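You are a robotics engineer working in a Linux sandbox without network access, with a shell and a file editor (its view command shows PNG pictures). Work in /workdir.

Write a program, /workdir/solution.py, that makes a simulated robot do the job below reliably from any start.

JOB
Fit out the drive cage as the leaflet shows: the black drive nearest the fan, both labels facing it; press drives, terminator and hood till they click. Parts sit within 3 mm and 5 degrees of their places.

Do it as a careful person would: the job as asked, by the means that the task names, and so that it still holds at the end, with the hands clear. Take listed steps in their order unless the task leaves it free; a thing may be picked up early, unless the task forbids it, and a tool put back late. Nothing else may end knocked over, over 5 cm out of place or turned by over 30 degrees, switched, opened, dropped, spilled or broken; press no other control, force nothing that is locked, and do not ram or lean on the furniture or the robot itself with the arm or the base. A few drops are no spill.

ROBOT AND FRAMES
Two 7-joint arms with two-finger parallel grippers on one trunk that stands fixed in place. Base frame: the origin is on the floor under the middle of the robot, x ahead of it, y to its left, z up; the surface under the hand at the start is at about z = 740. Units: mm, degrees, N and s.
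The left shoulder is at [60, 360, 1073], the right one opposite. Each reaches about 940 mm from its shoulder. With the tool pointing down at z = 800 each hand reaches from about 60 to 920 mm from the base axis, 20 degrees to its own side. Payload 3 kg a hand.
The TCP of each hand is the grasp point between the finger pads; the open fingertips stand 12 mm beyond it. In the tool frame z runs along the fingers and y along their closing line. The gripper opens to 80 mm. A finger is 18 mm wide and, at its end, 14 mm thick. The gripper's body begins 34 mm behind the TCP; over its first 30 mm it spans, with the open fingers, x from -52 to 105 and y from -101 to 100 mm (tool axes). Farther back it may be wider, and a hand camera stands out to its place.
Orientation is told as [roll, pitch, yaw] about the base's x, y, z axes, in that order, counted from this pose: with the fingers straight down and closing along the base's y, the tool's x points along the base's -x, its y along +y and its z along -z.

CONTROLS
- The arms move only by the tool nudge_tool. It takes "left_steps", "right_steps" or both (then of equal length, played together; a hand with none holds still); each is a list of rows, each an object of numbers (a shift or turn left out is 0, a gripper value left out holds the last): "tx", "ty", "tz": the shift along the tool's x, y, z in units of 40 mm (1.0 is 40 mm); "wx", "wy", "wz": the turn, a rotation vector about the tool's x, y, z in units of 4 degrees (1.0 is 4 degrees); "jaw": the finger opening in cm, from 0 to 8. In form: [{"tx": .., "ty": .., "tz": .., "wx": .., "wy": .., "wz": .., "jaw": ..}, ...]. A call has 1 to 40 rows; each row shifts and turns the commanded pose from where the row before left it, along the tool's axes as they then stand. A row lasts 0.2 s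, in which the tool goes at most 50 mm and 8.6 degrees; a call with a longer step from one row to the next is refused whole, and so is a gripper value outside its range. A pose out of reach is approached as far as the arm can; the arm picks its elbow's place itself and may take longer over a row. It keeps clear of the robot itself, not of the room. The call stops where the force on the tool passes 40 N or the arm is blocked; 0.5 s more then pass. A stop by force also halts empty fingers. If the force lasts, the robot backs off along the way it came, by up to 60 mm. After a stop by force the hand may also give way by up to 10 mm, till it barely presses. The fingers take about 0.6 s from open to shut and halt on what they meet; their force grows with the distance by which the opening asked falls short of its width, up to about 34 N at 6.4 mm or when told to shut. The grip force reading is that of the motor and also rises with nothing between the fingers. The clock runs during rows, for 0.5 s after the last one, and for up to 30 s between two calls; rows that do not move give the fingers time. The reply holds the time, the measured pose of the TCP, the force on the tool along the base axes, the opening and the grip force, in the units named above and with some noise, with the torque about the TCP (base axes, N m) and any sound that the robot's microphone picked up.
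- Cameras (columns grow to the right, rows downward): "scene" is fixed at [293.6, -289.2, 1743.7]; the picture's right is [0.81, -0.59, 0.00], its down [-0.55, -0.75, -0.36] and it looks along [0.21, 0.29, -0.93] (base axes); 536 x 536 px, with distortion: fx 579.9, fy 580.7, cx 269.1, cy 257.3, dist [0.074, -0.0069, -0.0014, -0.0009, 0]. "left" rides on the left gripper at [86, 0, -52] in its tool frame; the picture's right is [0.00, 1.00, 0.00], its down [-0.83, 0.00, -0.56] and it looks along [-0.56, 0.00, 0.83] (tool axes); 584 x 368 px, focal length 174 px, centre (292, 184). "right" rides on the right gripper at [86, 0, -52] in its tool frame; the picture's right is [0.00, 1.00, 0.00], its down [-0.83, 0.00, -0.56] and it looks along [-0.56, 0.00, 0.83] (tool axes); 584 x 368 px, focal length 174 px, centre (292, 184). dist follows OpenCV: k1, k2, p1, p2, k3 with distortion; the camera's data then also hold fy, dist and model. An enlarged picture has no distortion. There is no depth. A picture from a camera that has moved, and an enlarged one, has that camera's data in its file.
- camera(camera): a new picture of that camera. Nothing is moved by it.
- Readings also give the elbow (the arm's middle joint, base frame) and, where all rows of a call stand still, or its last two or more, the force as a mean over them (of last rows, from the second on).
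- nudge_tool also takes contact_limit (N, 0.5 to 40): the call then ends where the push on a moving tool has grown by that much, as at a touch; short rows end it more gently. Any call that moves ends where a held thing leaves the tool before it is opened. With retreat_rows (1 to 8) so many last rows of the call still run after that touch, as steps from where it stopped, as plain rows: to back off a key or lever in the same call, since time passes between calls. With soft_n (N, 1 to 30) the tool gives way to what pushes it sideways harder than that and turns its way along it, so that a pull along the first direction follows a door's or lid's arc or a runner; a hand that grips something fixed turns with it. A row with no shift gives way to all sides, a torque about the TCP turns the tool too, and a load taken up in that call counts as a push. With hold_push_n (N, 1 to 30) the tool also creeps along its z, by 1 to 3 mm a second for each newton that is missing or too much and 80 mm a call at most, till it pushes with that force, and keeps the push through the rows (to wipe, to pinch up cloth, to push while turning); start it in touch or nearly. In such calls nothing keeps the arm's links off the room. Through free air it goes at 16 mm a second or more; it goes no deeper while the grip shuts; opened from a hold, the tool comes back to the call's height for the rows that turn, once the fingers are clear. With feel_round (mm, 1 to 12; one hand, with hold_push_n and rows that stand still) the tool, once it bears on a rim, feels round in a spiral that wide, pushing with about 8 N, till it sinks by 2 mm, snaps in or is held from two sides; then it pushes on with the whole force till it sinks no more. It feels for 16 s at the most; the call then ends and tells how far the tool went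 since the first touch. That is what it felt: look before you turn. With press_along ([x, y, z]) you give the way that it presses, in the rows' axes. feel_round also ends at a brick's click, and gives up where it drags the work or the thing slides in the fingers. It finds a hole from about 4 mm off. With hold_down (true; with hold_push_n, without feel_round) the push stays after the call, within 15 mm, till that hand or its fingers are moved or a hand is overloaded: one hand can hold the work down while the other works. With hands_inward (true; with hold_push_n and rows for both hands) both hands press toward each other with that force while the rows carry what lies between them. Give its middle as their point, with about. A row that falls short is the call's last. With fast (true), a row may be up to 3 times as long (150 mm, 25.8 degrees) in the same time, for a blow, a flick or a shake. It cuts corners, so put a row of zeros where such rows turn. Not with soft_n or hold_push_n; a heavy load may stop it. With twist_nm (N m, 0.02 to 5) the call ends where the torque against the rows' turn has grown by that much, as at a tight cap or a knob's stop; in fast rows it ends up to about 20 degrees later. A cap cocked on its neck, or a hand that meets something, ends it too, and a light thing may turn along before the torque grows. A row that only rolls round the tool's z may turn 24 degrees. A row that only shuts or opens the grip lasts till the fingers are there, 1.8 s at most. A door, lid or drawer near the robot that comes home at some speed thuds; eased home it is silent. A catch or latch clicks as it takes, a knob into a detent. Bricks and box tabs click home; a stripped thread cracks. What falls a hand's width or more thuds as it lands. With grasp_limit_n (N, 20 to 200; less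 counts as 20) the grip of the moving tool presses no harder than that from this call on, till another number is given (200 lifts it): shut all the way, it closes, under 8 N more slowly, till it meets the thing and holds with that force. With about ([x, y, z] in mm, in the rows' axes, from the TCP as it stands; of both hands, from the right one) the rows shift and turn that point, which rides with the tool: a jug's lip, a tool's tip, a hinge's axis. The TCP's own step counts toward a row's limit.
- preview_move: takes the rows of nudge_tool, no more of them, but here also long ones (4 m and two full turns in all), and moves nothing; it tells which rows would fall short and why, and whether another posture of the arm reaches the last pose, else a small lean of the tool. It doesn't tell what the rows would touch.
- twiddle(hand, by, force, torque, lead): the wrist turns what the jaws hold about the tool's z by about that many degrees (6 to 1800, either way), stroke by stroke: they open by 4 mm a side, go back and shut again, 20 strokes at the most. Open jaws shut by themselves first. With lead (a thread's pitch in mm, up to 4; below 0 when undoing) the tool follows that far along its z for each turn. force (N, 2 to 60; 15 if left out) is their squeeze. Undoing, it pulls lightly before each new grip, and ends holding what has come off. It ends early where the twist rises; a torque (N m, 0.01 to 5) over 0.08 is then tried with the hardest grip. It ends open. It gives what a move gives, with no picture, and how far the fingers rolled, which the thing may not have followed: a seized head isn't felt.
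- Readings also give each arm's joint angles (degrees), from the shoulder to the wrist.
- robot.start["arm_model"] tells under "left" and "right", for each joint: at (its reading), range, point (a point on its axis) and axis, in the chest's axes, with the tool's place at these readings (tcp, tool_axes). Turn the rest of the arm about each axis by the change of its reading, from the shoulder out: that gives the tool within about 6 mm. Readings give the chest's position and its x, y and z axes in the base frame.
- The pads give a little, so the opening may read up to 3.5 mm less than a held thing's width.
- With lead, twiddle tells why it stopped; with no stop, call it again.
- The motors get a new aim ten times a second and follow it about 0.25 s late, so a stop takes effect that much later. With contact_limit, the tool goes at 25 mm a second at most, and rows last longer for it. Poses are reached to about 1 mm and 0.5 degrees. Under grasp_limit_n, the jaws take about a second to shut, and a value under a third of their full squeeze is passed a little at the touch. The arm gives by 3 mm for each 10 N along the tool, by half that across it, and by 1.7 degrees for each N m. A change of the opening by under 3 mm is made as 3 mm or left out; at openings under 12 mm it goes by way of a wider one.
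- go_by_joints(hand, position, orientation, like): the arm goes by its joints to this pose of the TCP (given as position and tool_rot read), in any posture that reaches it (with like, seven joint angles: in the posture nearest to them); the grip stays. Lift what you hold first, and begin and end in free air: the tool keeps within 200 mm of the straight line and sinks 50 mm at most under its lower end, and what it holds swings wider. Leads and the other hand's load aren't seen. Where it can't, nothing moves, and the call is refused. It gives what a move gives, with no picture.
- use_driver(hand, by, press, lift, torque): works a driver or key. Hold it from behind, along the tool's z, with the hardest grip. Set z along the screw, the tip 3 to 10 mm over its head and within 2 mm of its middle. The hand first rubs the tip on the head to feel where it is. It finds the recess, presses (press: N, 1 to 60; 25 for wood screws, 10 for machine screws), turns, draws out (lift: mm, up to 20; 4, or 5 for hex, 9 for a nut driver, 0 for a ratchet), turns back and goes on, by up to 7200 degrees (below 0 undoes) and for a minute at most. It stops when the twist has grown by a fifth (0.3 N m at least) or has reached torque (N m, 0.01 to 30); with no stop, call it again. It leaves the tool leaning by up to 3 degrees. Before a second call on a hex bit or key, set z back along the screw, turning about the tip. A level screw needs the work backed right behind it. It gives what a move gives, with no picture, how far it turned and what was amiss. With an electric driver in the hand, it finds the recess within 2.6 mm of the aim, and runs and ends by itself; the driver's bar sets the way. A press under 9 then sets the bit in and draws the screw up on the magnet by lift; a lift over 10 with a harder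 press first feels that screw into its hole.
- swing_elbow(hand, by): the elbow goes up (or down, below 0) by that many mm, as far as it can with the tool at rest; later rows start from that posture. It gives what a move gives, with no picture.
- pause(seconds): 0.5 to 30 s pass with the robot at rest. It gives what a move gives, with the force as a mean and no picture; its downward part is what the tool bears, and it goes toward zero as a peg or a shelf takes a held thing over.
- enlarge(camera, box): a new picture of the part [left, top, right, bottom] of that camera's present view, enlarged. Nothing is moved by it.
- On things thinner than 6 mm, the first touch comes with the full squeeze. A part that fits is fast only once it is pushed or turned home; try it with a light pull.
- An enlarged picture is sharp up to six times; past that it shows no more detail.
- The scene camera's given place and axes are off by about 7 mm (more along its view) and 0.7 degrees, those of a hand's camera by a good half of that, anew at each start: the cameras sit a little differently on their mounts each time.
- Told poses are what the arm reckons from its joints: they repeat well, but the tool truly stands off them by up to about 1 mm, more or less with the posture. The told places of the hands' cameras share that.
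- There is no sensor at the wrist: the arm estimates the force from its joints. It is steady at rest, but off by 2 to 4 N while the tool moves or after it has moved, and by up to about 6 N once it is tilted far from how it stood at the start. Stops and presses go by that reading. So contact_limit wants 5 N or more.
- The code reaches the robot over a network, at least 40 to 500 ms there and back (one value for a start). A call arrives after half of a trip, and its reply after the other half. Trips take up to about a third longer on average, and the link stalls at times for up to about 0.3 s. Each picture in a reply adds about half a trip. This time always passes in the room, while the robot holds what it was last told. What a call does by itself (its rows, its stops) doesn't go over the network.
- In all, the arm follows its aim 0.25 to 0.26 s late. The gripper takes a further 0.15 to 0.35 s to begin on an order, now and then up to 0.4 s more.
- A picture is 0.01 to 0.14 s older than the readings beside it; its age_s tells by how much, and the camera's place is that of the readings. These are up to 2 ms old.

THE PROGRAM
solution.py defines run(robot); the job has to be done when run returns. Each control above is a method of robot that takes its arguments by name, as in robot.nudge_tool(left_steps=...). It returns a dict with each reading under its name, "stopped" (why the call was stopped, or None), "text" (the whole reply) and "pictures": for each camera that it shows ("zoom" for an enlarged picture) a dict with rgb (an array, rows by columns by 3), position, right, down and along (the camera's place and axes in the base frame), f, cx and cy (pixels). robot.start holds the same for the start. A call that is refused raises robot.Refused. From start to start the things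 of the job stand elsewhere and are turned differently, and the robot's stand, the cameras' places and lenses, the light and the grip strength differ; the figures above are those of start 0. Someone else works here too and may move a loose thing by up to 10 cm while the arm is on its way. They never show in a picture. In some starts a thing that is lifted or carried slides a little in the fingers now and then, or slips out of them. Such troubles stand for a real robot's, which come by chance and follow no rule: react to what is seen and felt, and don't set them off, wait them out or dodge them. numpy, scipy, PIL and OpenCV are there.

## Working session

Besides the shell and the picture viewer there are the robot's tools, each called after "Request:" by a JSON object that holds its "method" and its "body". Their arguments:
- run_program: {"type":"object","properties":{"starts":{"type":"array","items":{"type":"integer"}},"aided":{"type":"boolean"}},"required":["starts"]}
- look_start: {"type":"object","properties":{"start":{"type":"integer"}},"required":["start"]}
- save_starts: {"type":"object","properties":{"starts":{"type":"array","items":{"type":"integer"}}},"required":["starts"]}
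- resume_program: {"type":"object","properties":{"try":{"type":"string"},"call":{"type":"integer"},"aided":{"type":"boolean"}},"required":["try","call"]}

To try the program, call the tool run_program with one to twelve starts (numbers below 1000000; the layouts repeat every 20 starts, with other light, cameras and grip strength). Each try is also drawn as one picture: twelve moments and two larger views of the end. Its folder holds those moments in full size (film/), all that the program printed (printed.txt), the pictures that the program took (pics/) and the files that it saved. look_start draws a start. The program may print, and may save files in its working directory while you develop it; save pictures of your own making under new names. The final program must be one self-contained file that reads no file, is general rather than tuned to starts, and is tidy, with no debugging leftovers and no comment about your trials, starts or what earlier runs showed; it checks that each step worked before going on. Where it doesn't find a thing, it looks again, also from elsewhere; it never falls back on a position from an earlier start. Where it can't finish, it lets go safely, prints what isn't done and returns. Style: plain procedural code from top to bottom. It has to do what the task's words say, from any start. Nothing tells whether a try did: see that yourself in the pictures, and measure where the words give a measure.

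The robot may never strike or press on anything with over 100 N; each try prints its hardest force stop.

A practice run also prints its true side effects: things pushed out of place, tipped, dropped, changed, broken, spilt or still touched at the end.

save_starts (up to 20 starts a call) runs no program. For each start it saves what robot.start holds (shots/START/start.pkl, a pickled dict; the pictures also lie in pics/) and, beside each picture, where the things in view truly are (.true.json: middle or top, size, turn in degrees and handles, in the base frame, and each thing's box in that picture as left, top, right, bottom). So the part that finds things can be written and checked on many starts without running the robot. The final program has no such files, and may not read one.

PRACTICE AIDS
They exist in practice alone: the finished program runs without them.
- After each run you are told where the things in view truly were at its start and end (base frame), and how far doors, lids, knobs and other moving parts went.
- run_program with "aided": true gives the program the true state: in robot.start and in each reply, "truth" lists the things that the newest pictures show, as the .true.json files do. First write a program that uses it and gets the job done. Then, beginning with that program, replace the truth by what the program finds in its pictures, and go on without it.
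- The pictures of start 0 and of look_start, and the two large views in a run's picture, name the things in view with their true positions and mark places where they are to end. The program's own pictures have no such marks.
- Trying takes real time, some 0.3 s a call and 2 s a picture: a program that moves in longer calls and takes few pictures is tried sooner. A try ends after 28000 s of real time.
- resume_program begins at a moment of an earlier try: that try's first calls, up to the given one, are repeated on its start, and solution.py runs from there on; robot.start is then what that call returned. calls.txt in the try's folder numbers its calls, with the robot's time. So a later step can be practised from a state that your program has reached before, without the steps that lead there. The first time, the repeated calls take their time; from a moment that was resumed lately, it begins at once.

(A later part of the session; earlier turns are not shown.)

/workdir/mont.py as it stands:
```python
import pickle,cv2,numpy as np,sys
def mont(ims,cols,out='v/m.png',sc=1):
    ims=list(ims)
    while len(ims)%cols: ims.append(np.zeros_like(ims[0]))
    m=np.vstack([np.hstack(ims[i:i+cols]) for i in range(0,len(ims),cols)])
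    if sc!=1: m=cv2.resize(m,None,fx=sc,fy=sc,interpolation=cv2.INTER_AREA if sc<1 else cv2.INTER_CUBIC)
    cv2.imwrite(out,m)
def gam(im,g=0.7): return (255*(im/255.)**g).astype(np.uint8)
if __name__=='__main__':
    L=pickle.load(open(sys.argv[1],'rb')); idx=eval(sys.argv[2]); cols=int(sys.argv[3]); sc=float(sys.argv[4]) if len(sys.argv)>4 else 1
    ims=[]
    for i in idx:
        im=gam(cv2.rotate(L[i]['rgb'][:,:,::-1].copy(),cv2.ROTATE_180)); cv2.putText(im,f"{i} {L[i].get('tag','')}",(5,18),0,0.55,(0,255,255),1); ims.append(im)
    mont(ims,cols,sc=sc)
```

View /workdir/runs/063_start288/film.png

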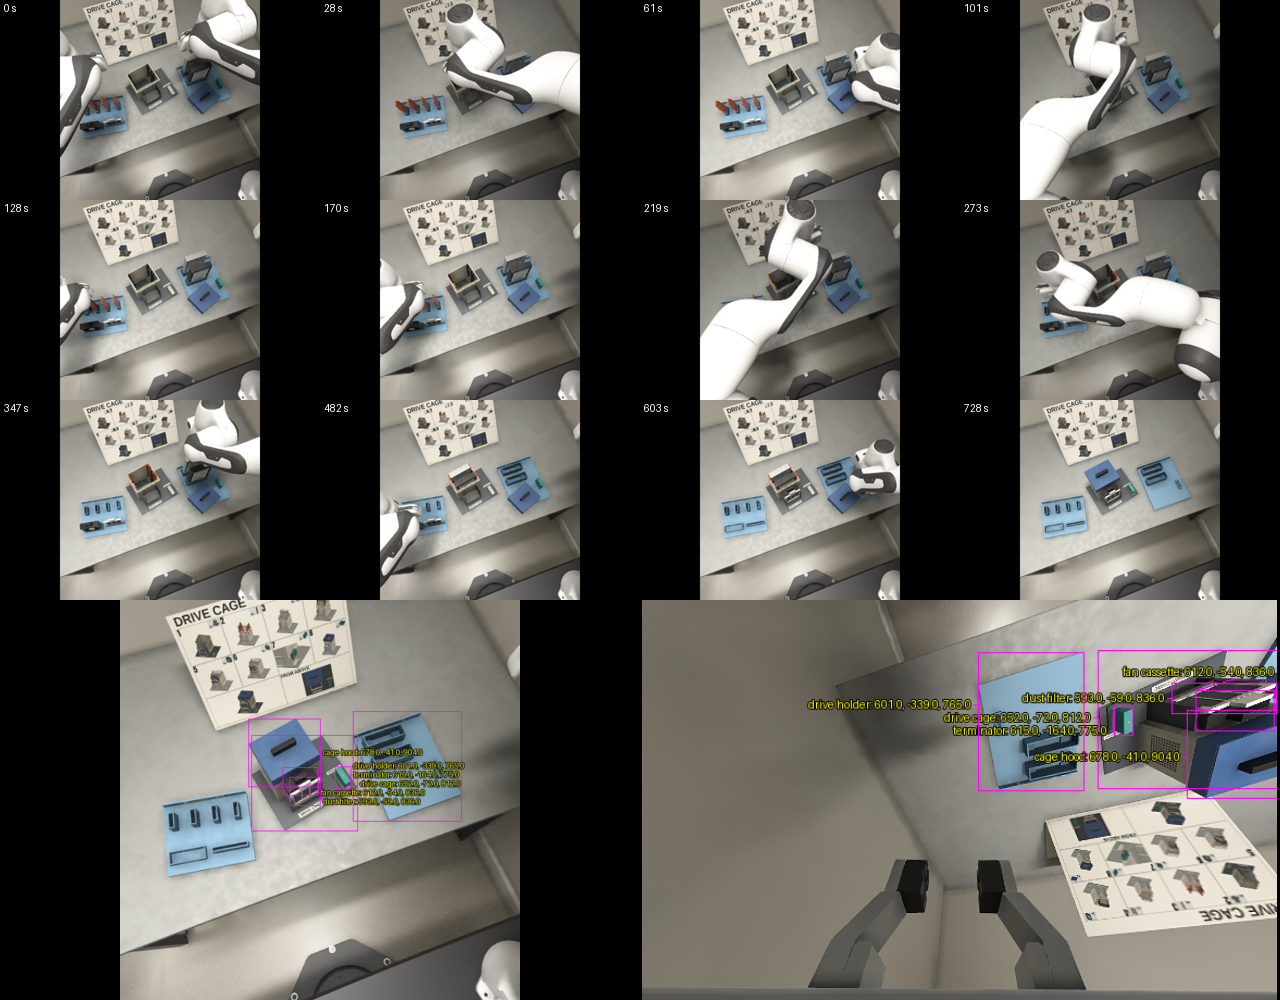

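View /workdir/runs/063_start289/film.png

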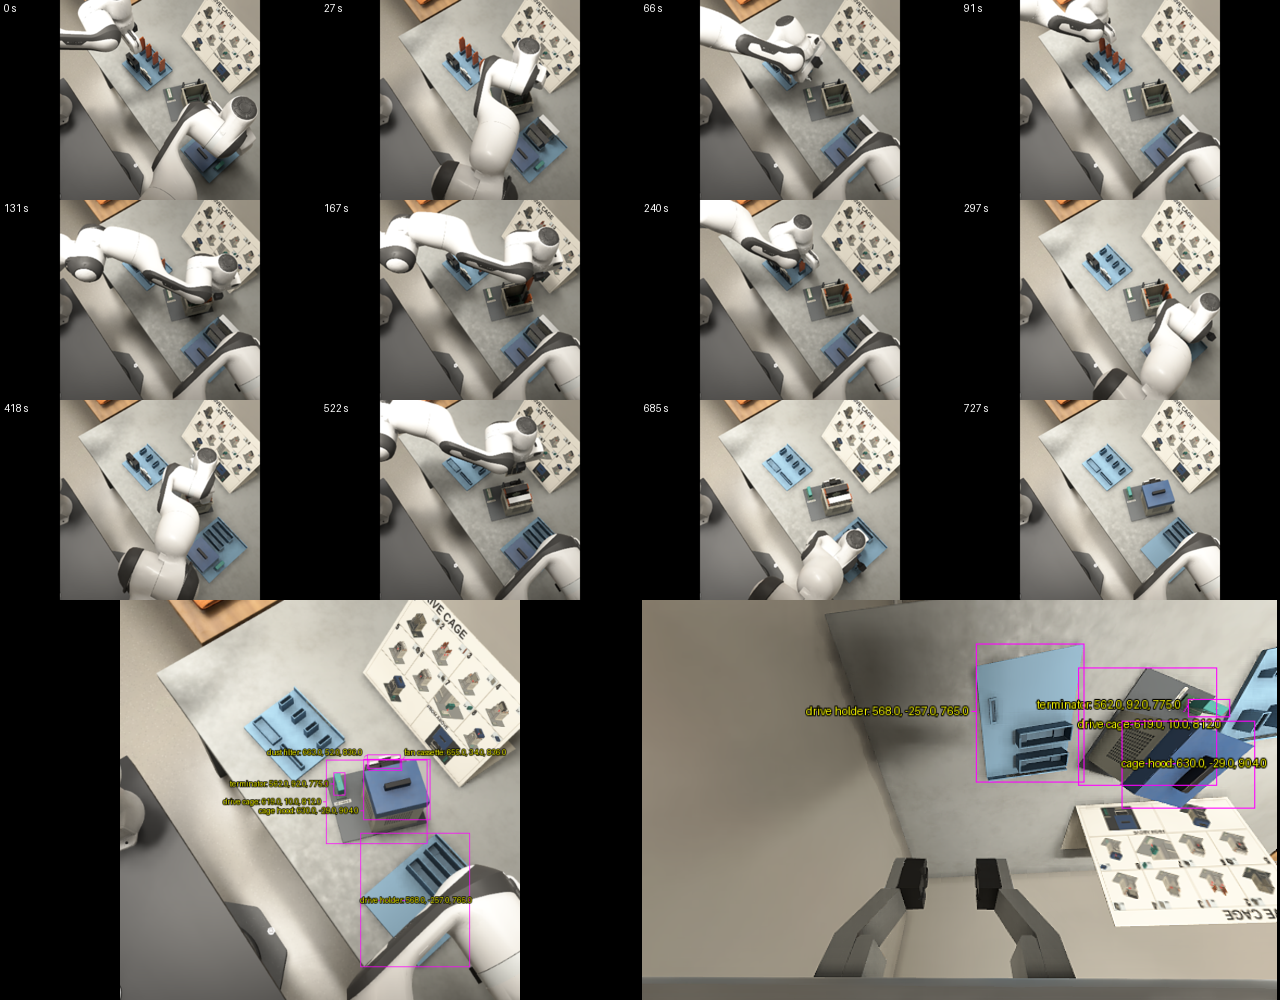

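```bash
cd /workdir && python3 - <<'E'
import cv2,glob
from mont import mont
fs=sorted(glob.glob('runs/003_start0/pics/*zoom.png'))
mont([cv2.rotate(cv2.imread(f),cv2.ROTATE_180) for f in fs],3,'v/leaf.png',.8)
E
cmp solution.py bak_c13b/solution.py && cmp solution.py runs/063_start298/solution.py && echo "file unchanged"; python3 -m py_compile solution.py && echo compiles; grep -n -E "^import|^from|open\(|np\.load|pickle|truth|imwrite" solution.py; grep -n -i -E "#.*(trial|start [0-9]|earlier run|debug)" solution.py
```

```text
file unchanged
compiles
6:import contextlib
7:import functools
8:import itertools
10:import cv2
11:import numpy as np
12:from scipy.optimize import least_squares, linear_sum_assignment
13:from scipy.spatial.transform import Rotation
```

View /workdir/v/leaf.png

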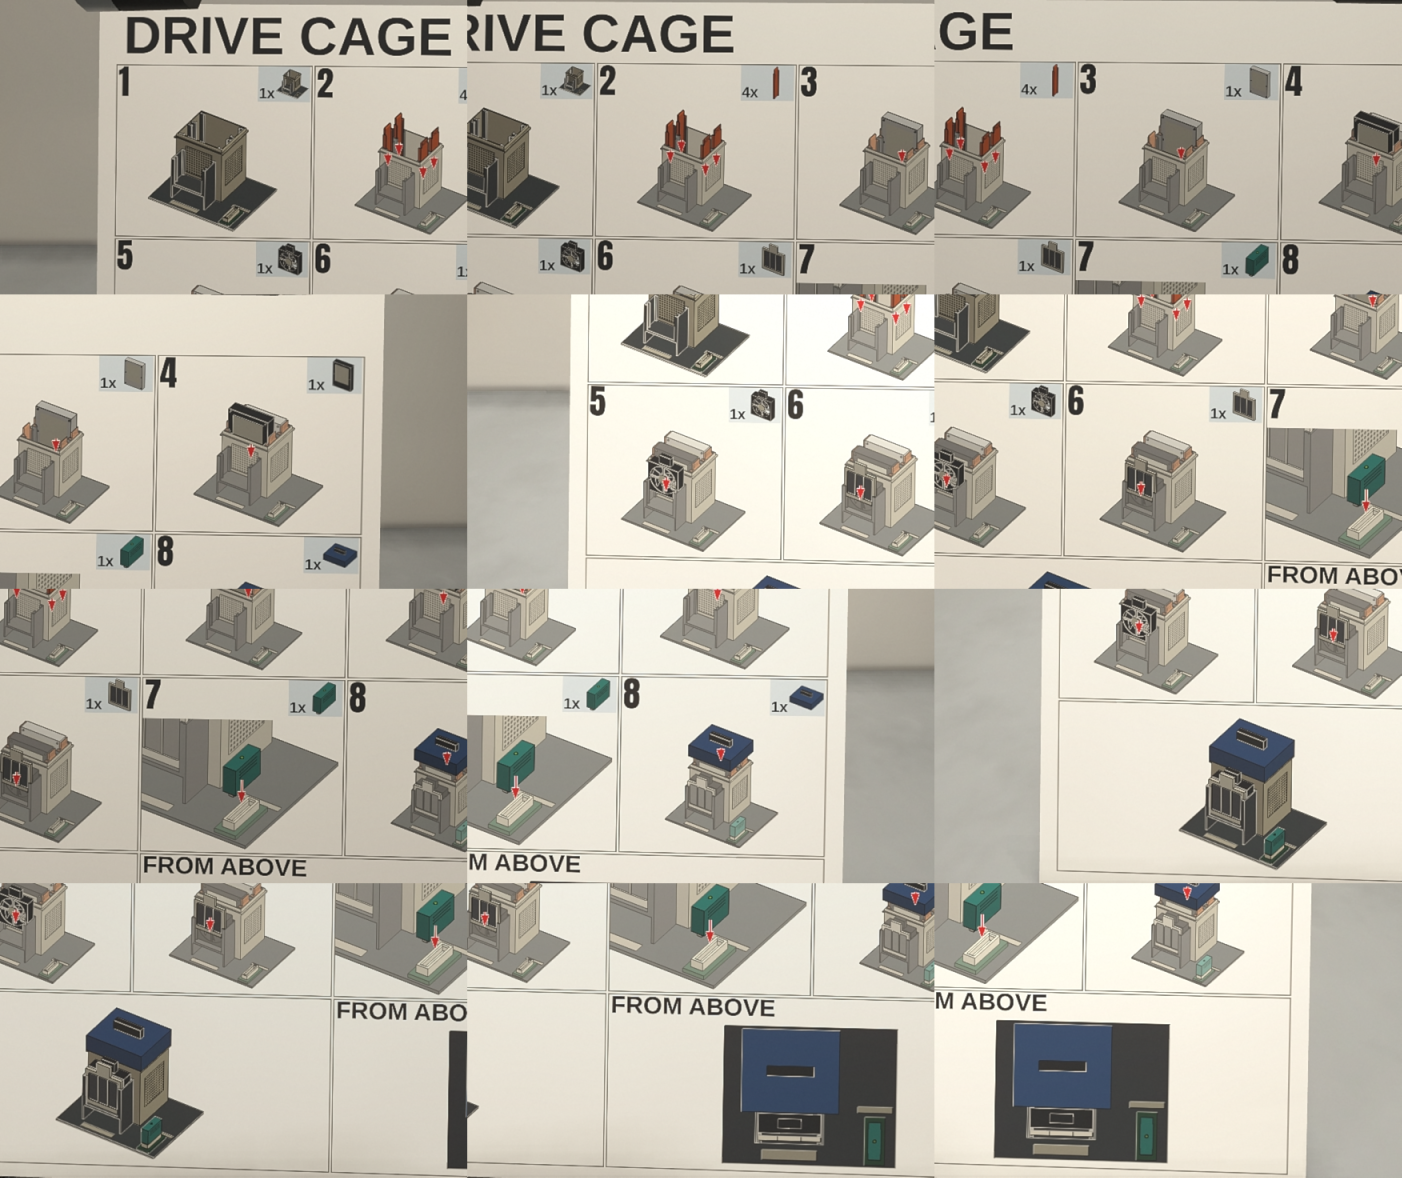

